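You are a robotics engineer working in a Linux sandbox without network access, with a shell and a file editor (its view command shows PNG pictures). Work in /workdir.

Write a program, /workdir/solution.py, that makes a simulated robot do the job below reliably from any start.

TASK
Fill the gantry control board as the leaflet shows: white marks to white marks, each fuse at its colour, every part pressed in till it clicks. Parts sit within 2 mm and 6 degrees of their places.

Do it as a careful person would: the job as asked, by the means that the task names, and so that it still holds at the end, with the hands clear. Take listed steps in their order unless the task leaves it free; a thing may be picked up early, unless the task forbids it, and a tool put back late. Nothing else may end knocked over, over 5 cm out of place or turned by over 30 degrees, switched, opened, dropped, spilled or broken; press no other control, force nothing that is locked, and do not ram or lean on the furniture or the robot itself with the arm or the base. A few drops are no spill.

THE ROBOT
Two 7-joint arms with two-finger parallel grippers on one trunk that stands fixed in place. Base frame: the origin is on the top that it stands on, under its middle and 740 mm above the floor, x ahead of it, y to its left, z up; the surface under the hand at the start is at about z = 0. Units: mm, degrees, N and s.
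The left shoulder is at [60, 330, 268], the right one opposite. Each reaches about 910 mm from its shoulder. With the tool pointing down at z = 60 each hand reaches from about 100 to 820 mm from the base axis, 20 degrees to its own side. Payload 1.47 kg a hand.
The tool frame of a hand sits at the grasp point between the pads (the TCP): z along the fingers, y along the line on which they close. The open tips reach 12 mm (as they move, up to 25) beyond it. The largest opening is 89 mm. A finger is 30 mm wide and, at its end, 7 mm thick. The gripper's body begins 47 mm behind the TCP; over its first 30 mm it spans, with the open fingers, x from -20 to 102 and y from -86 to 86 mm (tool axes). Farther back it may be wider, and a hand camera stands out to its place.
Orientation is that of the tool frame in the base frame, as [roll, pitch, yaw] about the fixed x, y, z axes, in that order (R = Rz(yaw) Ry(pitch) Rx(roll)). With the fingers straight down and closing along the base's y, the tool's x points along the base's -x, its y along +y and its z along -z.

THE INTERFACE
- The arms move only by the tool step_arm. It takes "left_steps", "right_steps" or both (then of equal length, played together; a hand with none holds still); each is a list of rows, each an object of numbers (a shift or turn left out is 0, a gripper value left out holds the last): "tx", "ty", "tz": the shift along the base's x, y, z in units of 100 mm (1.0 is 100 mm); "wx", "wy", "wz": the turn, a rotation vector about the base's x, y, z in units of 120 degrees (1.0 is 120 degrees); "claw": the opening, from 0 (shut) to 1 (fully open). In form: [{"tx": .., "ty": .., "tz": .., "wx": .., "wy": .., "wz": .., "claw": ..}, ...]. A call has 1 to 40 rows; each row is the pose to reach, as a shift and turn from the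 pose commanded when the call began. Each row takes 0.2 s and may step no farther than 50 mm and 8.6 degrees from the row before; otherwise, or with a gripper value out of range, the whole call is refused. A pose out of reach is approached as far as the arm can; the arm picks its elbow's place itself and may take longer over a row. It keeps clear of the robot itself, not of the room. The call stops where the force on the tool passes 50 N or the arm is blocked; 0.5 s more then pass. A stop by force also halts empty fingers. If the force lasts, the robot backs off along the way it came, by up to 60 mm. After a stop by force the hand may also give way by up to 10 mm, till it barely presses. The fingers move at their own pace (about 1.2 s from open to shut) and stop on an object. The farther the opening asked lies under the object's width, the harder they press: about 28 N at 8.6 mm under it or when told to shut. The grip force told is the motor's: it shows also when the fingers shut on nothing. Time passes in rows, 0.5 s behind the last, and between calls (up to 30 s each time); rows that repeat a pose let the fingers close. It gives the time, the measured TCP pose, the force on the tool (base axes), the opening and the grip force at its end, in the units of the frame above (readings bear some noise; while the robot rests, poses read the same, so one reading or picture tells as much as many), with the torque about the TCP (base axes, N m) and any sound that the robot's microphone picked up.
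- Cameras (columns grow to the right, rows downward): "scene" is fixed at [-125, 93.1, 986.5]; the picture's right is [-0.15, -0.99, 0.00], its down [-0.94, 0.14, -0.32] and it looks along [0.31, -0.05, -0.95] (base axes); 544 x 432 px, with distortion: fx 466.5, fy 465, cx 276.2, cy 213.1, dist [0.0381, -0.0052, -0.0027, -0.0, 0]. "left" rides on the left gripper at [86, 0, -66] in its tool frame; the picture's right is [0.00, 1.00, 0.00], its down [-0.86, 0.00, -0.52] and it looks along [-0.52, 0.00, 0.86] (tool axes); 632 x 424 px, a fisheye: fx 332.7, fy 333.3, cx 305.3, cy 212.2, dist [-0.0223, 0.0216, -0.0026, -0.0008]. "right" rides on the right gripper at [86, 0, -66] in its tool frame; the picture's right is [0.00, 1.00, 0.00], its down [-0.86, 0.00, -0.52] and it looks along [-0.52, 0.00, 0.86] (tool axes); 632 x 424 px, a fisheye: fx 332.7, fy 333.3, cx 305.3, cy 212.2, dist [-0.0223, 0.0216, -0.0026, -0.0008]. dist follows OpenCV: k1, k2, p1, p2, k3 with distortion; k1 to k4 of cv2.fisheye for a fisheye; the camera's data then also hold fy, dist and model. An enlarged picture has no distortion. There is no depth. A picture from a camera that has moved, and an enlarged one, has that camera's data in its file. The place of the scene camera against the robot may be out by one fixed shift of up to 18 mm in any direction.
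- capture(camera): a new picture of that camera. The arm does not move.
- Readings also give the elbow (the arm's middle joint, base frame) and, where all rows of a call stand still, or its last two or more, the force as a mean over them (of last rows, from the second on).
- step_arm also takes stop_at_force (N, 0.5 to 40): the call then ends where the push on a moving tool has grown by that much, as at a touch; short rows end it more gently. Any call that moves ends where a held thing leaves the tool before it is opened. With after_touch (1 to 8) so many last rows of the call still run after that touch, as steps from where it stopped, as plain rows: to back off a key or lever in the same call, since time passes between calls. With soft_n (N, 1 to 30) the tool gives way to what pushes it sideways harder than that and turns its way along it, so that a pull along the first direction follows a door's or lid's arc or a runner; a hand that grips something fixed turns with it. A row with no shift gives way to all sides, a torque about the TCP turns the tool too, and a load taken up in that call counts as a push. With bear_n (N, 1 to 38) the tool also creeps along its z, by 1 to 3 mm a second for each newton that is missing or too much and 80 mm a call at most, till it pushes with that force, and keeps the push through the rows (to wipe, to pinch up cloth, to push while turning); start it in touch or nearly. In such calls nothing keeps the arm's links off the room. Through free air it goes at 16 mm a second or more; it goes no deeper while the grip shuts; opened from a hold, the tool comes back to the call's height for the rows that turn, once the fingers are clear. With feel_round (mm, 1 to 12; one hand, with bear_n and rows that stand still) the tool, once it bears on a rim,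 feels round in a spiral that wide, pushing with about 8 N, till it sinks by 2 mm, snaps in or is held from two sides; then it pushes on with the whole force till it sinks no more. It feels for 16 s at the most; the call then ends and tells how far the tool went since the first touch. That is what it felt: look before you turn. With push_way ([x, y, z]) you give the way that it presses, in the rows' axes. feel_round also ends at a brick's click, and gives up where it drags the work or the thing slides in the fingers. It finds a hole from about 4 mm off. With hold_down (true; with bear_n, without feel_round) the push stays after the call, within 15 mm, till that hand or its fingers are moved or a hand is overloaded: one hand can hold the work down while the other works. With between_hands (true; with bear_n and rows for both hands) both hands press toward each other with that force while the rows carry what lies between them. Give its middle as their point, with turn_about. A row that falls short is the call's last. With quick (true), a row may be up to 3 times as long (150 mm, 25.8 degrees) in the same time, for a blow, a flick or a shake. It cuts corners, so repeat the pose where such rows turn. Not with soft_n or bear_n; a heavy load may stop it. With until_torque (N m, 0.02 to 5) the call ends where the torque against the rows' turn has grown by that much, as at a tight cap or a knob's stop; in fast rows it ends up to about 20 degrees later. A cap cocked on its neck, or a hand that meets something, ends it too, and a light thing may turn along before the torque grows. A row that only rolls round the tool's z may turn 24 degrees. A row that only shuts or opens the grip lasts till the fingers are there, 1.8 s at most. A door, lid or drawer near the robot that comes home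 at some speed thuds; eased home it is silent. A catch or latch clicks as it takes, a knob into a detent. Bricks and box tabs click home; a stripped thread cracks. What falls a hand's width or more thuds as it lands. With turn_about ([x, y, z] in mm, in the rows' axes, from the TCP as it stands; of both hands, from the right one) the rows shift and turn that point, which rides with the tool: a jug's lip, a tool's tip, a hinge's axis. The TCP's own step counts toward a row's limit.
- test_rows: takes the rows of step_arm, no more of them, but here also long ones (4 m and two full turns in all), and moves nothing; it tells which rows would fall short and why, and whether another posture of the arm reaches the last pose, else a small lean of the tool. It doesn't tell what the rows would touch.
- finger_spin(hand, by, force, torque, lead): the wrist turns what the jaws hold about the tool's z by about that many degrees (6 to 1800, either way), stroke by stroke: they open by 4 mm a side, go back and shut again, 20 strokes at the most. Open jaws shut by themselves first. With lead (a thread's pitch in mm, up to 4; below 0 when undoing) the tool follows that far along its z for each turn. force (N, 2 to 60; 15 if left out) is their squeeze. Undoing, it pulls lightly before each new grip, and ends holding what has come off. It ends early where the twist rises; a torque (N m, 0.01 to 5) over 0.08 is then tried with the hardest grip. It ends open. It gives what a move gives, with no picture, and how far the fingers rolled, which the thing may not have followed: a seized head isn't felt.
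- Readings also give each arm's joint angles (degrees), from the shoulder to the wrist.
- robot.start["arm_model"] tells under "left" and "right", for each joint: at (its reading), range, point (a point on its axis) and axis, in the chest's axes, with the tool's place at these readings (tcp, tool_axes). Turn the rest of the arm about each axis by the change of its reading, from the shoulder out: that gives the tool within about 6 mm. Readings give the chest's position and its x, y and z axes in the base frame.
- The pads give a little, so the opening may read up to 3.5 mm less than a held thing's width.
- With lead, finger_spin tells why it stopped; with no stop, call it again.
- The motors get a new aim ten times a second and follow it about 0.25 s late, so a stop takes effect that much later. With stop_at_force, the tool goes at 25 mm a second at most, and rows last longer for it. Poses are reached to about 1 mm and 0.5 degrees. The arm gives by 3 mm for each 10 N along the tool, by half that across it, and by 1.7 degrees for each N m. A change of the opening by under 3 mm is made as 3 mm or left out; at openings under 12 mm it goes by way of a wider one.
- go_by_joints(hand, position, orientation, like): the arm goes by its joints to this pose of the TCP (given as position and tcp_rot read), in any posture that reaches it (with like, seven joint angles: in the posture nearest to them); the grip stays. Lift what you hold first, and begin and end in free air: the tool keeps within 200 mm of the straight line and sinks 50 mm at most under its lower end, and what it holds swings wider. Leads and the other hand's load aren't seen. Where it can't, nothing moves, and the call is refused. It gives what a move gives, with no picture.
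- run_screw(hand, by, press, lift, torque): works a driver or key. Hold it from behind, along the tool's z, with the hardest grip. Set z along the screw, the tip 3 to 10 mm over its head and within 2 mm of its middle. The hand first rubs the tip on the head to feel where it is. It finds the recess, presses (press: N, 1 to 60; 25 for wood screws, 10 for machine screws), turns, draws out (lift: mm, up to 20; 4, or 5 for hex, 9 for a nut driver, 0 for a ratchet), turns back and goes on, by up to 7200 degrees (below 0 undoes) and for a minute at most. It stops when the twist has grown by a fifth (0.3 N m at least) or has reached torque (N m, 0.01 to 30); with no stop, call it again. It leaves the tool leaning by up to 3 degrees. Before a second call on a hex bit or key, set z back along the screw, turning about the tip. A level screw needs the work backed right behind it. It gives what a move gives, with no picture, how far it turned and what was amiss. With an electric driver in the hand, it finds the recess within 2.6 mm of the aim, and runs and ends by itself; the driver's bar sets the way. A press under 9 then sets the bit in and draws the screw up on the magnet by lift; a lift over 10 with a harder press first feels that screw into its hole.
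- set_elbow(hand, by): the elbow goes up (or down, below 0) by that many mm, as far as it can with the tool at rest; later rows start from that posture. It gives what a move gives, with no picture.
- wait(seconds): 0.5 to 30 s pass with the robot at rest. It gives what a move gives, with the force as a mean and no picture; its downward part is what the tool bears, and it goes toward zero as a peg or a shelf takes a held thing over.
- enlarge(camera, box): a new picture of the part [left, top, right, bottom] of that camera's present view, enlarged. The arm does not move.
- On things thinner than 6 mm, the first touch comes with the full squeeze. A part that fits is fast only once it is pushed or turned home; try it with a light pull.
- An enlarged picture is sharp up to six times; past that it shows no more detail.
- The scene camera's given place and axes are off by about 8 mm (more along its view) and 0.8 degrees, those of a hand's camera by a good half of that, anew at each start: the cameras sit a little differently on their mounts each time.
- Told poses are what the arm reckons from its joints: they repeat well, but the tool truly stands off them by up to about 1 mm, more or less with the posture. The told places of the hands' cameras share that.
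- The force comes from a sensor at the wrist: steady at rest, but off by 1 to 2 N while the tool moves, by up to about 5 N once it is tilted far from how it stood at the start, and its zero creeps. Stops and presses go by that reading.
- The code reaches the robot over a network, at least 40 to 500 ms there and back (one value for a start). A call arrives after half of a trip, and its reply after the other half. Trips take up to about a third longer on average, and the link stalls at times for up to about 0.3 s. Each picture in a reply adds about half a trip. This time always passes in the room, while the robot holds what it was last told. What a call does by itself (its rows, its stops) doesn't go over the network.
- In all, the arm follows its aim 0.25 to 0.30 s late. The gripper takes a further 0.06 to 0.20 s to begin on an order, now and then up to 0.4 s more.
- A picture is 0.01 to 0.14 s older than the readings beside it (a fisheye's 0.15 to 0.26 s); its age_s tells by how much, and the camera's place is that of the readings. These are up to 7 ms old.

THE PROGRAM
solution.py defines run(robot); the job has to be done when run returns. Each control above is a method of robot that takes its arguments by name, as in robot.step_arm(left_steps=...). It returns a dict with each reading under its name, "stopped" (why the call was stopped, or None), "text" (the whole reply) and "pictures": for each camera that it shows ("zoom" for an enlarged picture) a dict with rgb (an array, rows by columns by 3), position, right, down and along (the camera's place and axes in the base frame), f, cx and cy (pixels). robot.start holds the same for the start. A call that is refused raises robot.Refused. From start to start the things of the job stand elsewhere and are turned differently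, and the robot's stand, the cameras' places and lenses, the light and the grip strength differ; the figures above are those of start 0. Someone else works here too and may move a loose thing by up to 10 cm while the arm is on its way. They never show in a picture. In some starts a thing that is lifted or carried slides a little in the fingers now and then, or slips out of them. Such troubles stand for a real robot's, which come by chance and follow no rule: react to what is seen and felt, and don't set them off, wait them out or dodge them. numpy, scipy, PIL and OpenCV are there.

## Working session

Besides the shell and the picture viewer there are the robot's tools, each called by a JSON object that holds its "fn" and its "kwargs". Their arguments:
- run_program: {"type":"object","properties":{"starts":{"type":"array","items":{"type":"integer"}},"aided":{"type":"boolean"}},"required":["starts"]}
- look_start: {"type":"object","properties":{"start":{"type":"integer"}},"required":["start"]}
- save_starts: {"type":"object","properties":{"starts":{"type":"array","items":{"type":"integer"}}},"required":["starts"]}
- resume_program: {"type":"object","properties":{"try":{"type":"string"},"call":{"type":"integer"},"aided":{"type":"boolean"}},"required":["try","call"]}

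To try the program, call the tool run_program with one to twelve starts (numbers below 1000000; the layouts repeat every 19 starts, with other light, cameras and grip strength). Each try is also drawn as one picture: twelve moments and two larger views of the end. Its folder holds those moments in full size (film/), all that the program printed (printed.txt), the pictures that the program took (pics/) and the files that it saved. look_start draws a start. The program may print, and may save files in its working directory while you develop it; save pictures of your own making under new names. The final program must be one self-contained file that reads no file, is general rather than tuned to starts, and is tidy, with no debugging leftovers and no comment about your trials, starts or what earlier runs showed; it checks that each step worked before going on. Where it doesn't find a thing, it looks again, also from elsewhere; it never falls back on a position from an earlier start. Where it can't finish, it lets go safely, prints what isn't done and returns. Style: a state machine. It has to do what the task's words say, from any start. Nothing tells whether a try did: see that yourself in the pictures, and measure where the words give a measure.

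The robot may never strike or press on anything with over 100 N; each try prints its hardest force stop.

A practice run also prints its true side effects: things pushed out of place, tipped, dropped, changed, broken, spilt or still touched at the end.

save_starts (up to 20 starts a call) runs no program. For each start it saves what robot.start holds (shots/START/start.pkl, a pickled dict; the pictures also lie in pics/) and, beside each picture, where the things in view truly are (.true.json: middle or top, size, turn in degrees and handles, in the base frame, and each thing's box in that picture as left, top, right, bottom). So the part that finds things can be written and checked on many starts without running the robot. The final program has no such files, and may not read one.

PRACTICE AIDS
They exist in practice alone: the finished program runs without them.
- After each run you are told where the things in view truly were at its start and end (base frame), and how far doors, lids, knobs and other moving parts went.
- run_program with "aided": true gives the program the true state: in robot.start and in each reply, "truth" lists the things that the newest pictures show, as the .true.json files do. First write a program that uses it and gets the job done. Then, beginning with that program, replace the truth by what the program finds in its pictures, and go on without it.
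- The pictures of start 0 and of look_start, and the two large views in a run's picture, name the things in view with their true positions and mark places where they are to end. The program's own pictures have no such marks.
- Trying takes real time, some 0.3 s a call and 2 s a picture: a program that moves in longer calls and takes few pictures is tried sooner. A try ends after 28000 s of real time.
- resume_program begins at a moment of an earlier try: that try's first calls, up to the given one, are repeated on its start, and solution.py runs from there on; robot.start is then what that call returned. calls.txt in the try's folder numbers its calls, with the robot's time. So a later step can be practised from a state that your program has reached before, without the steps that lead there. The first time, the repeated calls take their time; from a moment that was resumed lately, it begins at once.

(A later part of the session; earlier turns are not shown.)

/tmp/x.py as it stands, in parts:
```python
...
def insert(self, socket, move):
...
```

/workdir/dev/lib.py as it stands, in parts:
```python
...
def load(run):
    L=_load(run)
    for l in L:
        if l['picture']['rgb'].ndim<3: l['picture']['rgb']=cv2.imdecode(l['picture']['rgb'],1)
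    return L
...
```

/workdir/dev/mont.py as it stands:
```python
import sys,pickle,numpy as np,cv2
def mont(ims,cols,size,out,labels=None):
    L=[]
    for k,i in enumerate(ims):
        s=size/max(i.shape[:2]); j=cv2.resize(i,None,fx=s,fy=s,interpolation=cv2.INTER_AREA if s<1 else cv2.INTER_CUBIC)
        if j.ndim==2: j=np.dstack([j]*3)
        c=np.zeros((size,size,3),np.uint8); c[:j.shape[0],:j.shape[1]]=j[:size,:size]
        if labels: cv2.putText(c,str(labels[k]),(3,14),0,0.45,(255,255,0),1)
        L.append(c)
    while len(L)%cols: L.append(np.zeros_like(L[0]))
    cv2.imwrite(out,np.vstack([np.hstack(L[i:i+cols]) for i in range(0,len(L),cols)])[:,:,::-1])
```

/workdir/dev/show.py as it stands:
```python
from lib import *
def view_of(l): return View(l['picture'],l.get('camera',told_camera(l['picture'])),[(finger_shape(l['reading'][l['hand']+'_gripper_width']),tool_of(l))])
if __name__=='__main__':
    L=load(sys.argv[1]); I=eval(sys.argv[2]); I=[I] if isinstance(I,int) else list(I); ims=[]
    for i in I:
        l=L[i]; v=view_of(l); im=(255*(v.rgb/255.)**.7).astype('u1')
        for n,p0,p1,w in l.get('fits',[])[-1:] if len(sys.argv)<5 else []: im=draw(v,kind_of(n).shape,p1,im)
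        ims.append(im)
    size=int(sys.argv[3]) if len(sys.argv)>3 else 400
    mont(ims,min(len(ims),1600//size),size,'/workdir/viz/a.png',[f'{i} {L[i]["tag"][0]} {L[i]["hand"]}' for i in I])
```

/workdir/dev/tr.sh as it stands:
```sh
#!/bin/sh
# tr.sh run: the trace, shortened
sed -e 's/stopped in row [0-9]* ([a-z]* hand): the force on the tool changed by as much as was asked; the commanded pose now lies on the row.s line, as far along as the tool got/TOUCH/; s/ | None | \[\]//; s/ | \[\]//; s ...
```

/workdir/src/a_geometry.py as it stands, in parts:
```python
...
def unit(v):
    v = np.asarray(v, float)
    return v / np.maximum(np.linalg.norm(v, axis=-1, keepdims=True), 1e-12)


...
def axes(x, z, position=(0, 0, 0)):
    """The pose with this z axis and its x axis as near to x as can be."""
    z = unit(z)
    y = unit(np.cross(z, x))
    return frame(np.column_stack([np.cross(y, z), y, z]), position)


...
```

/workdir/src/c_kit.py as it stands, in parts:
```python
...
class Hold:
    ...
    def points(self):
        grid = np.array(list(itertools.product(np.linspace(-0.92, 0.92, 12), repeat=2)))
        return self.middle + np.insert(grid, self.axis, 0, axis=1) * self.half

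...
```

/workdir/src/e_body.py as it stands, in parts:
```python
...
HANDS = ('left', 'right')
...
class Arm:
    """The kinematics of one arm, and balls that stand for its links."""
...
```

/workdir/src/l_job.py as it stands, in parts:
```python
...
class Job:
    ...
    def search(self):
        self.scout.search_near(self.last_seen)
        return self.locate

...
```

```bash
cd /workdir; dev/tr.sh 022 | grep -v "^ #.*{} pos" | grep -v "^\[.*\(pick\|route\|choose\|locate\|appro\)" | cut -c1-170 | sed 's/ air [^]]*\]//; s/dab scan off//; s/below 2.2//'
```

```text
 plan [482.74 329.89 9.57] ('left', 0.3, 'hold1 w12 +13 z[0. 0. -1.] x[-1. 0. -0.] tip[-1. 0. 6.11] A172')
 followed#0 processor worth 0.64 moved [0.22 -1.52 -0.14] turned [0.12 -0.11 -0.]
 #82 left {'saf': 4.0} pos [483.3, 329.3, 36.4] F [0.0, 0.0, 0.3] w 25.2 g 0.1
 followed#1 processor worth 0.56 moved [-0.02 -0. 0.07] turned [-0.04 -0.26 -0.01]
[87 t=100 real=14] insert PROCESSOR
 followed#2 processor worth 0.58 moved [0.18 -0.13 -0.15] turned [-0.03 -0.3 0.03]
 goal [316.11 -58.24 50.65] from here [-0.05 0.55 -15.55 0.03 -0.32 -0.32] hold1 w12 +13 z[-0.01 0. -1.] x[-1. 0. 0.01] tip[-1.05 0.13 5.67] A191
 followed#3 processor worth 0.54 moved [-0.22 -0.14 0.16] turned [-0.01 0.45 -0.06]
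 goal [316.1 -58.16 50.38] from here [-0.19 -0.34 -10.02 0. 0.63 0.27] hold1 w12 +13 z[-0. 0. -1.] x[-1. -0. 0.] tip[-0.85 0.14 5.5] A191
 dab flat off [2.5 2.3] below 1 at [0.4 -0.54 0.42] F [-0.1 0.1 2.7]
 dab flat off [2.5 2.3] below 2 at [0.4 -0.44 0.42] F [1. -0.7 3.7]
 dab flat off [2.5 2.3] below 3 at [0.4 -0.44 0.42] F [0.5 0. 5.7]
 ray [0.64 -0.01 -0.77]
  [-1.6 -0.]  at [0. -0.04 0.52] F [-0.9 2.2 6.1]
  [-1.1 -0.]  at [-0.2 -0.04 0.62] F [-1.5 2.5 6.3]
  [-0.55 -0.]  at [0.55 -0.04 -0.08] F [-1.1 1.1 3.7]
  [0. 0.]  at [0.7 0.06 0.12] F [-0.3 1.3 3.2]
  [0.55 0.]  at [0.25 0.16 0.02] F [-1. 2.2 5.1]
  [1.1 0.]  at [-0.1 -0.04 0.42] F [-1.7 2.1 5.5]
  [1.6 0.]  at [0. 0.06 0.42] F [-2.3 3. 6.9]
  [-0. -1.6]  at [0.3 1.36 -0.18] F [-1.5 1.6 3.8]
  [-0. -1.1]  at [0.5 0.76 -0.08] F [-0.6 2.1 4.1]
  [-0. -0.55]  at [0.5 0.41 0.02] F [-0.8 1.2 4.]
  [0. 0.]  at [0.8 -0.04 -0.28] F [-0.9 1.5 4.]
  [0. 0.55]  at [0.2 -0.49 -0.08] F [-0.5 0.3 3.6]
  [0. 1.1]  at [0.3 -0.64 -0.08] F [-0.8 1.2 4.1]
  [0. 1.6]  at [0.3 -1.54 0.02] F [-0.7 1.2 3.8]
 followed#4 processor worth 0.54 moved [-0.04 -0.17 -0.06] turned [-0.01 0.09 -0.04]
 goal [316.05 -57.97 50.37] from here [-0.06 0.17 -7.23 0.22 0.16 -0.23] hold1 w12 +13 z[0. 0. -1.] x[-1. -0. -0.] tip[-0.81 0.17 5.56] A191
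 goal moved [0.05 0.19 0. -0.02 -0.13 0.09]
 push below 2.0 at [0.4 -0.04 -0.28] F [-0.7 0.5 3.9] None turn [0. 0.13 -0.23]
 push below 4.0 at [0.6 -0.04 -0.78] F [-2. 2.5 7.8] None turn [-0.1 0.13 -0.23]
 push below 6.0 at [0.6 -0.14 -0.78] F [-3.2 3.9 11.] None turn [-0.1 0.03 -0.13]
 push below 8.0 at [0.1 -0.24 -2.18] F [-3.4 4.4 12.8] None turn [-0.1 0.03 -0.13]
 push below 10.0 at [0.3 -0.34 -2.68] F [-4.6 6. 17.] None turn [-0.2 0.13 -0.13]
 push below 12.0 at [0.1 -0.24 -5.58] F [-4.1 4.9 14.8] snap turn [-0.2 0.03 -0.13]
 eased at [0.1 -0.24 0.42] F [0. -0.6 0.6]
[154 t=156 real=91] verify PROCESSOR
 height 0.7015791841343093 ((0.649409935782391), ([0.02, 0.04, 0.7 , -0.04, -0.12, 0.44]))
 plan [367.37 275.76 11.46] ('left', 0.2, 'hold1 w12.25 +13 z[-0. 0. -1.] x[1. 0. -0.] tip[1.49 0. 6.83] A132')
 followed#6 driver worth 0.66 moved [0.96 -1.38 1.03] turned [0.1 0.09 0.09]
 #163 left {'saf': 4.0} pos [369.1, 273.8, 38.6] F [0.0, 0.1, 0.2] w 25.2 g 0.1
 followed#7 driver worth 0.54 moved [0.05 -0.01 0.76] turned [-0.15 1.41 -0.08]
[168 t=170 real=109] insert DRIVER X
 followed#8 driver worth 0.35 moved [0.28 -0.12 -0.37] turned [-0.11 -0.4 0.04]
 goal [301.35 124.71 51.6] from here [-0.25 -0.53 -15.31 0.06 0.46 -0.05] hold1 w12.25 +13 z[0.01 0. -1.] x[1. -0. 0.01] tip[0.72 0.12 6.57] A146
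 followed#9 driver worth 0.26 moved [0.14 -0.11 0.09] turned [-0.09 0.08 0.03]
 goal [301.31 124.81 51.15] from here [0.14 -0.3 -10.45 0.12 -0.14 -0.04] hold1 w12.25 +13 z[0.02 0. -1.] x[1. -0. 0.02] tip[0.58 0.11 6.48] A147
 dab flat off [2.5 2.3] below 1 at [0.39 -0.51 1.95] F [-2.7 0.9 6.8]
 dab flat off [2.5 2.3] below 2 at [0.59 -0.51 1.85] F [-3.4 0.3 9.2]
 dab flat off [2.5 2.3] below 3 at [0.69 -0.71 1.75] F [-4.4 0.9 11.8]
 ray [-0.64 0.01 -0.77]
  [-1.6 -0.]  at [0.59 -0.41 1.55] F [-2.6 1.9 10.4]
  [-1.1 -0.]  at [0.19 -0.61 1.45] F [-2.5 2.6 10.5]
  [-0.55 -0.]  at [0.54 -0.21 1.65] F [-2.8 2.3 10.6]
  [0. 0.]  at [0.89 -0.21 0.75] F [-1. 2.1 5.9]
  [0.55 0.]  at [0.44 -0.31 0.45] F [-0.3 1.8 5.3]
  [1.1 0.]  at [0.09 -0.31 0.15] F [-1.8 2.2 7.]
  [1.6 0.]  at [-0.11 -0.01 0.65] F [-2.5 2.1 7.6]
  [-0. -1.6]  at [0.39 1.09 1.05] F [-2.5 2.3 7.2]
  [-0. -1.1]  at [0.49 0.59 0.85] F [-1.1 1.8 5.7]
  [-0. -0.55]  at [0.39 0.14 0.25] F [-0.9 2.2 7.]
  [0. 0.]  at [0.49 -0.21 1.15] F [-2. 1.9 6.7]
  [0. 0.55]  at [0.89 -0.56 0.65] F [-0.3 1.8 5.8]
  [0. 1.1]  at [0.59 -1.21 0.65] F [-1.5 1.1 5.3]
  [0. 1.6]  at [0.89 -1.41 0.85] F [0.2 1.7 4.3]
 followed#10 driver worth 0.23 moved [0.18 -0.08 0.62] turned [-0.01 1.23 0.1]
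 goal [300.48 124.6 50.8] from here [1.82 -0.29 -8.64 -0.27 -1.09 -0.07] hold1 w12.25 +13 z[0.04 0. -1.] x[1. -0. 0.04] tip[0.39 0.08 5.87] A147
 goal moved [-0.84 0.21 0.33 -0.11 1.15 0.13]
 push below 2.0 at [0.69 -0.31 0.45] F [-0.1 1.1 7.4] snap turn [0.12 -0.14 -0.04]
 push below 4.0 at [0.69 -0.31 0.05] F [-0.3 2.4 10.6] snap turn [0.12 -0.04 -0.14]
 push below 6.0 at [0.89 -0.41 -1.35] F [-0.6 2.8 12.8] snap turn [0.12 -0.04 -0.14]
 push below 8.0 at [0.79 -0.21 -3.75] F [1.1 1.5 9.] snap turn [0.12 -0.04 -0.14]
 eased at [0.99 -0.31 1.65] F [0.9 -0.7 0.5]
[232 t=222 real=188] verify DRIVER X
 height 1.094473641517384 ((0.46961562248800354), ([0.16, 0.04, 1.1 , 0.54, 1.41, 0.23]))
 plan [448.77 -265.78 12.] ('right', 0.4, 'hold0 w13 +13 z[0. -0. -1.] x[0. 1. -0.] tip[0. -0.01 5.05] A235')
 followed#12 terminal block worth 0.78 moved [-0.24 -0.81 0.65] turned [-0.01 -0.23 -0.39]
 #242 right {'saf': 4.0} pos [448.3, -266.9, 39.1] F [0.1, 0.2, 0.1] w 25.9 g 0.1
 followed#13 terminal block worth 0.44 moved [-0.29 0. -0.01] turned [-0.06 0.16 0.05]
[247 t=237 real=209] insert MOTOR X
 followed#14 terminal block worth 0.29 moved [-0.08 -0.02 0.13] turned [-0.61 0.13 0.05]
 goal [350.41 125.24 52.17] from here [0.24 0.01 -18.03 -0.14 -0.46 0.13] hold0 w13 +13 z[0. 0.01 -1.] x[0. 1. 0.01] tip[0.08 0.32 5.28] A235
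 followed#15 terminal block worth 0.29 moved [-0.07 0.03 0.04] turned [-0.05 0.13 0.06]
 goal [350.34 125.23 52.23] from here [0.33 0.07 -11.76 -0.17 0.02 0.14] hold0 w13 +13 z[0. 0.01 -1.] x[0. 1. 0.01] tip[0.07 0.28 5.23] A235
 dab flat off [2.5 2.3] below 1 at [0.26 0.77 1.07] F [-0.4 -0.3 2.9]
 dab flat off [2.5 2.3] below 2 at [0.26 0.77 1.07] F [-1.2 -0.5 5.]
 dab flat off [2.5 2.3] below 3 at [0.26 0.87 1.07] F [-1.8 -1.3 6.9]
 ray [0. -0.62 -0.79]
  [-1.6 -0.]  at [1.26 0.97 -0.13] F [1.2 -0.1 3.]
  [-1.1 -0.]  at [0.96 0.07 -0.43] F [-0.7 -0.7 3.2]
  [-0.55 -0.]  at [0.51 0.47 -0.63] F [-2.8 -0.4 1.9]
  [0. 0.]  at [-0.14 0.37 -0.63] F [-0.9 -0.9 3.4]
  [0.55 0.]  at [-0.39 0.87 -0.23] F [-2.1 -0.1 3.3]
  [1.1 0.]  at [-0.94 0.67 -0.53] F [-2.6 -0.6 3.3]
  [1.6 0.]  at [-1.24 0.37 -0.33] F [-0.8 -0.7 2.7]
  [-0. -1.6]  at [0.06 0.57 0.37] F [-1.1 -0.4 3.]
  [-0. -1.1]  at [-0.04 0.47 -0.23] F [-0.7 -0.3 2.8]
  [-0. -0.55]  at [-0.04 0.02 -0.63] F [-0.8 -1.3 3.7]
  [0. 0.]  at [-0.04 0.17 -0.43] F [-0.6 -1.3 3.7]
  [0. 0.55]  at [-0.14 0.52 -0.23] F [-1.2 -0.9 3.7]
  [0. 1.1]  at [0.06 0.37 0.07] F [-1. -1.2 3.6]
  [0. 1.6]  at [-0.04 0.17 0.77] F [-1.4 -2.5 5.8]
 followed#16 terminal block worth 0.28 moved [-0.13 0.48 0.33] turned [1.03 0.05 0.07]
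 goal [350.36 125.29 52.16] from here [1.59 -0.06 -9.76 -0.11 1.01 0.06] hold0 w13 +13 z[0. -0.01 -1.] x[0. 1. -0.01] tip[0.12 -0.18 4.91] A235
 goal moved [0.06 0.03 0.08 0.04 -0.99 -0.02]
 push below 2.0 at [0.06 0.67 -0.33] F [-0.2 -0.2 2.6] snap turn [-0.07 0.02 0.04]
 push below 4.0 at [0.06 0.67 -0.73] F [-1.5 -1.5 6.4] snap turn [-0.07 0.12 -0.06]
 push below 6.0 at [0.16 0.67 -0.73] F [-2. -2.7 9.] snap turn [-0.07 0.12 -0.06]
 push below 8.0 at [0.16 0.67 -0.83] F [-3.4 -4.8 12.9] snap turn [0.03 0.12 -0.06]
 push below 10.0 at [0.06 0.67 -0.73] F [-4.5 -6.7 16.9] snap turn [0.03 0.02 -0.06]
 push below 12.0 at [0.16 0.57 -0.83] F [-5.5 -8.5 20.8] snap turn [0.03 0.02 -0.06]
 push below 14.0 at [0.16 0.57 -0.93] F [-6.8 -10.6 24.5] snap turn [0.03 0.02 -0.06]
 push below 16.0 at [0.16 0.87 -7.53] F [-5. -7.7 17.3] snap turn [0.03 -0.08 0.04]
 eased at [0.06 0.77 0.47] F [-0.1 -0.1 0.8]
[316 t=294 real=292] verify MOTOR X
 height 0.4373074656162954 ((0.4612734279195629), ([0.06, 0.26, 0.44, -0.71, -0.43, -0.16]))
 inspect [437.38 -79.57 8.8] (([437.91, -80.02, 8.75]), ([1. , 0.03, 0.]), 0.62)
 plan [437.91 -80.02 9.03] ('right', 4.5, 'hold1 w18 +13 z[-1. -0.03 -0.] x[0. 0. -1.] tip[-4.99 -0.14 -2.01] A78')
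 followed#20 capacitor worth 0.71 moved [-0.02 -0.06 0.11] turned [-0.53 -0.08 2.17]
 #331 right {'saf': 4.0} pos [428.0, -69.4, 28.8] F [0.3, 0.1, -0.1] w 30.7 g 0.0
 followed#21 capacitor worth 0.37 moved [0.25 0.05 -0.76] turned [0.27 0.87 -2.26]
 meeting hold1 w18 +13 z[-1. -0.07 -0.02] x[0.02 -0. -1.] tip[-4.36 -0.18 -2.38] A78 -> hold1 w18 +11 z[0. 0. -1.] x[-0. -1. 0.] tip[0. 0. 15.87] A93 [('right', ([300.21,
[336 t=327 real=343] pass_over 2200 uF
 followed#22 capacitor worth 0.32 moved [0.44 -1.57 -0.43] turned [-1. -1.37 0.95]
 #346 left {'saf': 4.0} pos [291.0, -1.9, 104.5] F [-0.4, -0.2, 0.5] w 29.2 g 0.1
 followed#23 capacitor worth 0.56 moved [1.38 -0.55 -0.02] turned [-0.14 0.05 -0.24]
[351 t=350 real=380] insert 2200 uF
 REFUSED go_by_joints it found no way there; nothing moved
 REFUSED go_by_joints it found no way there; nothing moved
 REFUSED go_by_joints it found no way there; nothing moved
 followed#24 capacitor worth 0.66 moved [0.02 -0.02 -0.32] turned [-0.22 0.02 -0.18]
 goal [326.92 -15.84 63.63] from here [-0.56 -0.39 -16.17 -0.04 0.4 -0.03] hold1 w18 +11 z[0. 0.01 -1.] x[-0.01 -1. -0.01] tip[-0.03 -1.26 17.39] A78
 followed#25 capacitor worth 0.65 moved [0.02 0.11 -0.06] turned [0.21 0. 0.03]
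 goal [326.89 -15.7 63.57] from here [-0.25 -0.51 -11.03 -0.02 -0.29 -0.07] hold1 w18 +11 z[0. 0. -1.] x[-0.01 -1. -0.] tip[-0.04 -1.35 17.45] A78
 dab flat off [2.5 2.3] below 1 at [-0.19 -0.1 -0.97] F [-0.1 0.4 0.1]
 dab flat off [2.5 2.3] below 2 at [0.11 -0.4 -1.07] F [0. 0.2 1.9]
 dab flat off [2.5 2.3] below 3 at [0.11 -0.4 -1.07] F [-0.9 1.4 5.4]
 ray [0.02 0.61 -0.79]
  [-1.6 -0.]  at [1.11 -0.3 -0.87] F [2.1 -0.2 2.3]
  [-1.1 -0.]  at [1.01 -0.6 -0.67] F [1.9 0.1 2.]
  [-0.55 -0.]  at [0.56 -0.1 -1.07] F [0.1 -0.6 1.7]
  [0. 0.]  at [0.01 -0.2 -1.47] F [-0.7 0.4 2.4]
  [0.55 0.]  at [-0.44 -0.7 -1.17] F [-1.5 0.4 2.5]
  [1.1 0.]  at [-0.39 -0.5 -1.17] F [-2. -0.5 1.3]
  [1.6 0.]  at [-0.89 -0.4 -1.77] F [-2.7 0.2 2.6]
  [-0. -1.6]  at [0.01 -0.4 -1.37] F [-0.1 -0.1 1.8]
  [-0. -1.1]  at [0.31 -0.4 -1.37] F [0.7 0.3 1.7]
  [-0. -0.55]  at [0.31 -0.15 -1.27] F [0.4 -0.1 1.3]
  [0. 0.]  at [0.41 -0.1 -1.47] F [-0.2 -0.8 2.]
  [0. 0.55]  at [0.41 0.15 -1.27] F [-0.5 0.4 2.1]
  [0. 1.1]  at [0.41 -0.4 -1.47] F [-0.8 0.5 2.1]
  [0. 1.6]  at [0.41 0. -1.17] F [-0.1 -0.2 1.2]
 followed#26 capacitor worth 0.65 moved [-0.02 0.28 0.3] turned [0.3 0.37 -0.57]
 goal [326.77 -15.78 63.58] from here [-1.86 -0.6 -8.62 -0.41 -0.58 0.51] hold1 w18 +11 z[0.01 -0. -1.] x[-0. -1. 0.] tip[-0.01 -1.61 17.16] A78
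 goal moved [0.08 0.12 -0.02 0.39 0.29 -0.58]
 push below 2.0 at [0.21 0. -1.27] F [0.7 0. 1.5] snap turn [0.08 -0.19 -0.07]
 push below 4.0 at [0.51 -0.4 -1.97] F [-0.3 1.1 5.4] snap turn [-0.02 -0.29 0.03]
 push below 6.0 at [0.61 -0.2 -1.97] F [-2.5 3.1 10.4] snap turn [-0.12 -0.09 0.03]
 push below 8.0 at [0.71 -0.1 -1.97] F [-3.1 5. 14.4] snap turn [-0.12 0.01 -0.07]
 push below 10.0 at [0.71 -0.5 -2.07] F [-4.4 5.8 18.5] snap turn [-0.22 0.01 0.03]
 push below 12.0 at [0.71 -1.3 -2.47] F [-5.1 5.1 21.6] snap turn [-0.12 0.21 0.03]
 push below 14.0 at [0.41 -1.4 -7.37] F [-3.1 3. 14.4] snap turn [-0.12 0.21 0.03]
 push below 16.0 at [0.41 -1.3 -7.47] F [-3.7 2.7 16.5] snap turn [-0.12 0.31 0.03]
 push below 18.0 at [0.51 -1.5 -7.57] F [-5.3 6. 22.1] snap turn [-0.12 0.11 0.03]
 eased at [0.31 -1.4 -0.57] F [0.3 -0.1 0.8]
[423 t=415 real=478] verify 2200 uF
 height 0.2941124310609595 ((0.48174195245595647), ([0.1 , -0.1 , 0.31, 2.44, 0.86, -0.03]))
[425 t=416 real=481] press 2200 uF
 #429 right {'saf': 4.0} pos [327.8, -13.6, 79.8] F [0.4, 0.3, 0.4] w 0.0 g 22.8 | TOUCH
 #430 right {'saf': 30.0} pos [328.0, -9.8, 77.6] F [0.0, -0.1, 1.5] w 0.0 g 23.0 | TOUCH | snap
[433 t=432 real=501] verify 2200 uF
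 height 1.043179815936064 ((0.7227519346482875), ([0.22, -0.08, 1.04, -0.48, 0.06, -0.1]))
 inspect [152.01 -70.43 1.85] (([152.49, -70.84, 3.56]), ([0.01, 1. , -0.]), 0.71)
 plan [152.49 -70.84 2.79] ('left', 6.4, 'hold0 w19 +13 z[0. -1. 0.] x[0. -0. -1.] tip[0. -2.25 -10.99] A18')
 followed#31 yellow fuse worth 0.83 moved [0.21 -0.38 -0.25] turned [-0.04 0.16 -0.07]
 #449 left {'saf': 4.0} pos [159.6, -59.0, 25.2] F [-0.5, 0.1, 1.3] w 31.4 g 0.1 | TOUCH
 followed#32 yellow fuse worth 0.74 moved [-0.49 -1.18 -0.22] turned [-0.21 0.14 -0.15]
 meeting hold0 w19 +13 z[0. -1. 0.] x[0. -0. -1.] tip[-0.11 -1.2 -12.19] A9 -> hold1 w5.4 +11 z[0. 0. -1.] x[-1. 0. 0.] tip[0. 0. 6.03] A122 [('left', ([289.82, 47.03, 91
[455 t=463 real=545] pass_over 20 A
 followed#33 yellow fuse worth 0.52 moved [-1.2 1.46 0.51] turned [-0.35 -0.44 -0.63]
 #464 right {'saf': 4.0} pos [288.5, 1.7, 106.0] F [0.5, 0.3, -0.6] w 15.9 g 0.1
 followed#34 yellow fuse worth 0.12 moved [0.44 0.29 -0.1] turned [-0.01 1.66 -0.01]
 TROUBLE the yellow fuse does not show in the right hand as it should
[469 t=485 real=567] recover 20 A
 followed#35 yellow fuse worth 0.12 moved [0.48 0.32 -0.12] turned [-0.01 1.6 -0.01]
 TROUBLE the yellow fuse does not show in the right hand as it should
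[470 t=485 real=568] recover 20 A
 followed#36 yellow fuse worth 0.12 moved [0.5 0.33 -0.14] turned [-0.01 1.49 -0.01]
 TROUBLE the yellow fuse does not show in the right hand as it should
[471 t=485 real=569] recover 20 A
[471 t=485 real=569] lay_down 20 A
 #474 right {'saf': 4.0} pos [290.4, 300.0, 37.5] F [0.2, 0.0, 0.5] w 5.2 g 26.8 | TOUCH
 inspect [290.36 300.05 9.99] (([292.32, 289.11, 2.2]), ([-0., 1., -0.]), 0.77)
[484 t=511 real=593] give_up 20 A
 inspect [245.72 -140.02 2.28] (([245.72, -140.16, 3.55]), ([-0., 1., -0.]), 0.6)
 plan [245.72 -140.16 2.72] ('right', 6.5, 'hold0 w19 +13 z[0. -1. 0.] x[0. -0. -1.] tip[0. -2.18 -11.] A18')
 followed#41 blue fuse worth 0.64 moved [-0.17 0.17 -0.25] turned [-0.08 0.63 0.04]
 #498 right {'saf': 4.0} pos [253.0, -152.3, 24.5] F [0.2, 0.3, 0.4] w 31.8 g 0.1 | TOUCH
 followed#42 blue fuse worth 0.54 moved [-0.34 0.37 -0.25] turned [0.55 0.05 -0.03]
 meeting hold0 w19 +13 z[0. -1. 0.01] x[0. -0.01 -1.] tip[-0.08 -2.04 -11.92] A12 -> hold1 w5.4 +11 z[0. 0. -1.] x[-1. 0. 0.] tip[0. 0. 6.21] A122 [('right', ([290.1 , -4
[504 t=540 real=634] pass_over 15 A
 followed#43 blue fuse worth 0.51 moved [0.98 -0.95 0.21] turned [-0.4 0.27 0.53]
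 #513 left {'saf': 4.0} pos [291.0, -1.4, 106.1] F [-0.1, -0.1, 0.2] w 15.9 g 0.1
 followed#44 blue fuse worth 0.17 moved [-0.42 -0.24 -0.23] turned [0.01 0.91 0.01]
[518 t=559 real=663] insert 15 A
 followed#45 blue fuse worth 0.12 moved [-0.04 -0.12 -0.24] turned [0.01 -0.09 0.02]
 TROUBLE the blue fuse does not show in the left hand as it should
[522 t=566 real=674] recover 15 A
 followed#46 blue fuse worth 0.12 moved [-0.01 -0.09 -0.19] turned [0.01 -0.22 0.01]
 TROUBLE the blue fuse does not show in the left hand as it should
[523 t=566 real=675] recover 15 A
 followed#47 blue fuse worth 0.12 moved [-0.02 -0.09 -0.18] turned [0.01 -0.19 0.01]
 TROUBLE the blue fuse does not show in the left hand as it should
[524 t=566 real=676] recover 15 A
[524 t=566 real=676] lay_down 15 A
 #527 left {'saf': 4.0} pos [369.1, 319.5, 38.1] F [-0.2, -0.4, 1.0] w 5.2 g 26.3 | TOUCH
[530 t=576 real=688] give_up 15 A
 plan [239.68 210.08 17.52] ('right', 0.6, 'hold0 w27 +13 z[0. 0. -1.] x[0. 1. 0.] tip[0. 0. 10.02] A394')
 followed#48 relay worth 0.89 moved [-1.51 -1.77 -0.07] turned [0.05 0.1 0.04]
 #538 right {'saf': 4.0} pos [238.3, 207.9, 44.8] F [0.4, 0.2, 0.1] w 40.0 g 0.0
 followed#49 relay worth 0.65 moved [-0.31 -0.07 -0.24] turned [-0.24 -0.05 -0.]
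[543 t=592 real=709] insert RELAY A
 followed#50 relay worth 0.49 moved [-0.02 -0.48 0.09] turned [0.02 -0.07 0.01]
 goal [246.42 127.99 59.75] from here [-0.82 0.75 -19.75 -0.17 0.2 -0.22] hold0 w27 +13 z[-0. 0.01 -1.] x[0. 1. 0.01] tip[0.03 0.04 10.27] A394
 followed#51 relay worth 0.42 moved [-0.05 0.12 0.16] turned [-0.4 -0.03 0.02]
 goal [246.55 127.5 59.32] from here [-0.24 -0.36 -14.68 -0.15 -0.19 -0.26] hold0 w27 +13 z[-0. 0.01 -1.] x[0. 1. 0.01] tip[0.05 -0.1 10.11] A394
 dab flat off [2.5 2.3] below 1 at [-0.15 0.6 0.48] F [-0.6 -0.2 2.2]
 dab flat off [2.5 2.3] below 2 at [-0.05 0.5 0.48] F [-0.8 0.3 4.1]
 dab flat off [2.5 2.3] below 3 at [-0.05 0.5 0.48] F [-1.1 -0.4 5.9]
 ray [0.01 -0.59 -0.81]
  [-1.6 -0.]  at [1.35 0. -0.72] F [2.2 -0.3 1.6]
  [-1.1 -0.]  at [0.65 0.1 -1.22] F [2.1 -1.1 2.]
  [-0.55 -0.]  at [0.2 -0.2 -1.62] F [-0.3 -0.3 1.7]
  [0. 0.]  at [-0.15 0. -1.52] F [-0.3 -0.4 1.8]
  [0.55 0.]  at [-0.5 0. -1.12] F [-2. 0.6 2.3]
  [1.1 0.]  at [0.25 0.9 -0.02] F [-0.5 -1. 4.4]
  [1.6 0.]  at [0.25 0.9 0.18] F [-0.1 -0.3 4.8]
  [-0. -1.6]  at [0.55 0. -0.02] F [-0.4 -0.7 3.7]
  [-0. -1.1]  at [-0.05 0.8 -0.92] F [-0.2 2.1 1.3]
  [-0. -0.55]  at [-0.35 0.25 -1.22] F [-0.7 0.6 1.7]
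  [0. 0.]  at [-0.25 0. -1.12] F [-0.2 0.2 1.9]
  [0. 0.55]  at [-0.15 -0.75 -1.42] F [-0.2 -1.5 1.9]
  [0. 1.1]  at [-0.05 0.6 0.18] F [-0.5 -0.2 3.8]
  [0. 1.6]  at [-0.15 0.1 0.18] F [-0.3 -0.9 3.2]
 followed#52 relay worth 0.33 moved [-0.02 -0.03 0.2] turned [-0.42 0.02 0.04]
 goal [246.29 127.47 59.11] from here [1.94 -0.09 -12.05 -0.04 -0.31 0.16] hold0 w27 +13 z[0. 0.02 -1.] x[0. 1. 0.02] tip[0.02 -0.08 9.92] A394
 goal moved [-0.03 -0.26 0.21 -0.01 0.43 -0.01]
 push below 2.0 at [-0.25 -0.1 -1.12] F [0.6 0.1 1.1] snap turn [-0.15 0.11 0.14]
 push below 4.0 at [-0.05 -0.2 -2.32] F [0.4 -0.6 3.1] snap turn [-0.05 0.01 0.14]
 push below 6.0 at [-0.25 0. -2.92] F [0.1 -1.9 5.1] snap turn [-0.05 0.01 0.14]
 push below 8.0 at [-0.15 -0.1 -4.02] F [-0.4 -2.8 6.8] snap turn [-0.05 -0.09 0.14]
 push below 10.0 at [0.05 0.2 -4.92] F [-1.1 -4.7 10.6] snap turn [-0.05 -0.09 0.14]
 push below 12.0 at [0.05 0.2 -5.42] F [-1.6 -5.9 12.6] snap turn [-0.05 -0.19 0.14]
 push below 14.0 at [-0.15 0.1 -6.12] F [-2.4 -7.2 15.4] snap turn [-0.05 -0.29 0.14]
 push below 16.0 at [-0.35 0.2 -9.92] F [-2.7 -7. 14.9] snap turn [-0.05 -0.19 0.14]
 eased at [-0.35 0.2 0.08] F [0. 0.1 0.7]
[611 t=649 real=796] verify RELAY A
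 height -0.10990806592190339 ((0.618700475013), ([0.02, -0.19, -0.11, 0.17, -0.12, -0.09]))
[613 t=650 real=799] finish None
```

```bash
cd /workdir/dev; python show.py 022_start4 '33,34,43,44,45,25' 530; cat > /tmp/fk.py <<'E'
import sys; sys.path.insert(0,'/workdir/dev')
from lib import *
import re
D=pickle.load(open('/workdir/runs/022_start4/data.pkl','rb')); st=pickle.load(open('/workdir/runs/022_start4/start.pkl','rb'))
arms={h:Arm(h,st) for h in HANDS}; J={}; 
for d in D: J[d[0]]=(d[1],d[7],d[8])
rows=[]; name=None
for l in open('/workdir/runs/022_start4/trace.txt'):
    m=re.search(r'\] insert (.*)',l)
    if m: name=m.group(1).strip()
    m=re.search(r'push below (\S+) at \[(.*?)\] F \[(.*?)\]',l)
    if m: rows.append((name,np.array(m.group(2).split(),float)+(0,0,float(m.group(1))),np.array(m.group(3).split(),float)))
def jac(arm,q):
    links=arm.links(q); now=links[7]@arm.tool
    spin=(links[:7,:3,:3]@arm.axes[...,None])[...,0]; piv=(links[:7,:3,:3]@arm.points[...,None])[...,0]+links[:7,:3,3]
    return np.cross(spin,now[:3,3]-piv).T
A=[];B=[]
for n,d,F in rows:
    h,q,g=J[n]; j=jac(arms[h],q); A.append(np.c_[j*(F@j)/1e6]); B.append(d)
from scipy.optimize import nnls
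A=np.vstack(A);B=np.concatenate(B); c,r=nnls(A,B); print(c,r/np.sqrt(len(B)))
for n in J:
    h,q,g=J[n]; j=jac(arms[h],q); C=(j*c/1e6)@j.T; print(n,h,q,'C z',C[:,2],'K z',np.linalg.inv(C)[:,2], 'radial',unit((g[:3,3]-arms[h].foot)*(1,1,0)))
for (n,d,F),p in list(zip(rows,(A@c).reshape(-1,3)))[::2]: print(n,d,p,F)
E
python /tmp/fk.py
```

```text
[       0.          2.49        1.35        0.          0.         12.74 12023780.79] 0.874883996729606
PROCESSOR left [  56.6   15.1   -0.1  129.5    0.5   35.3 -123.4] C z [ 0.27 -0.4   0.61] K z [-0.78  1.28  2.82] radial [ 0.55 -0.83  0.  ]
DRIVER X left [ 38.1  -9.4   2.4 160.4   0.   28.2  40.7] C z [ 0.32 -0.26  0.33] K z [-2.67  1.85  7.09] radial [ 0.76 -0.65  0.  ]
MOTOR X right [ 54.8  26.2   2.9 111.5  -1.7  42.2 -31.3] C z [0.28 0.44 0.8 ] K z [-0.71 -0.86  1.97] radial [0.54 0.84 0.  ]
2200 uF left [ 48.9   9.1   3.3 135.2  -1.3  36.1 -37.2] C z [ 0.28 -0.35  0.54] K z [-1.13  1.21  3.22] radial [ 0.61 -0.79  0.  ]
RELAY A right [ 65.3  17.9   2.6 122.7  -1.   38.8 -21.4] C z [0.19 0.45 0.69] K z [-0.62 -1.08  2.33] radial [0.38 0.93 0.  ]
PROCESSOR [ 0.4  -0.04  1.72] [ 0.54 -1.02  2.  ] [-0.7  0.5  3.9]
PROCESSOR [ 0.6  -0.14  5.22] [ 0.21 -0.75  4.3 ] [-3.2  3.9 11. ]
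PROCESSOR [ 0.3  -0.34  7.32] [ 0.51 -1.28  6.75] [-4.6  6.  17. ]
DRIVER X [ 0.69 -0.31  2.45] [ 1.87 -1.43  2.12] [-0.1  1.1  7.4]
DRIVER X [ 0.89 -0.41  4.65] [ 2.64 -1.91  3.3 ] [-0.6  2.8 12.8]
MOTOR X [0.06 0.67 1.67] [0.58 0.93 1.94] [-0.2 -0.2  2.6]
MOTOR X [0.16 0.67 5.27] [0.92 1.28 5.47] [-2.  -2.7  9. ]
MOTOR X [0.06 0.67 9.27] [1.03 0.86 9.34] [-4.5 -6.7 16.9]
MOTOR X [ 0.16  0.57 13.07] [ 1.19  0.43 13.08] [ -6.8 -10.6  24.5]
2200 uF [0.21 0.   0.73] [ 0.78 -0.71  1.01] [0.7 0.  1.5]
2200 uF [ 0.61 -0.2   4.03] [ 0.8  -0.86  3.83] [-2.5  3.1 10.4]
2200 uF [ 0.71 -0.5   7.93] [ 1.37 -1.34  6.73] [-4.4  5.8 18.5]
2200 uF [ 0.41 -1.4   6.63] [ 1.64 -2.17  5.86] [-3.1  3.  14.4]
2200 uF [ 0.51 -1.5  10.43] [ 1.87 -2.23  8.35] [-5.3  6.  22.1]
RELAY A [-0.05 -0.2   1.68] [0.68 0.93 1.94] [ 0.4 -0.6  3.1]
RELAY A [-0.15 -0.1   3.98] [0.7  0.51 3.34] [-0.4 -2.8  6.8]
RELAY A [0.05 0.2  6.58] [0.8  0.18 5.71] [-1.6 -5.9 12.6]
RELAY A [-0.35  0.2   6.08] [0.57 0.08 6.59] [-2.7 -7.  14.9]
```

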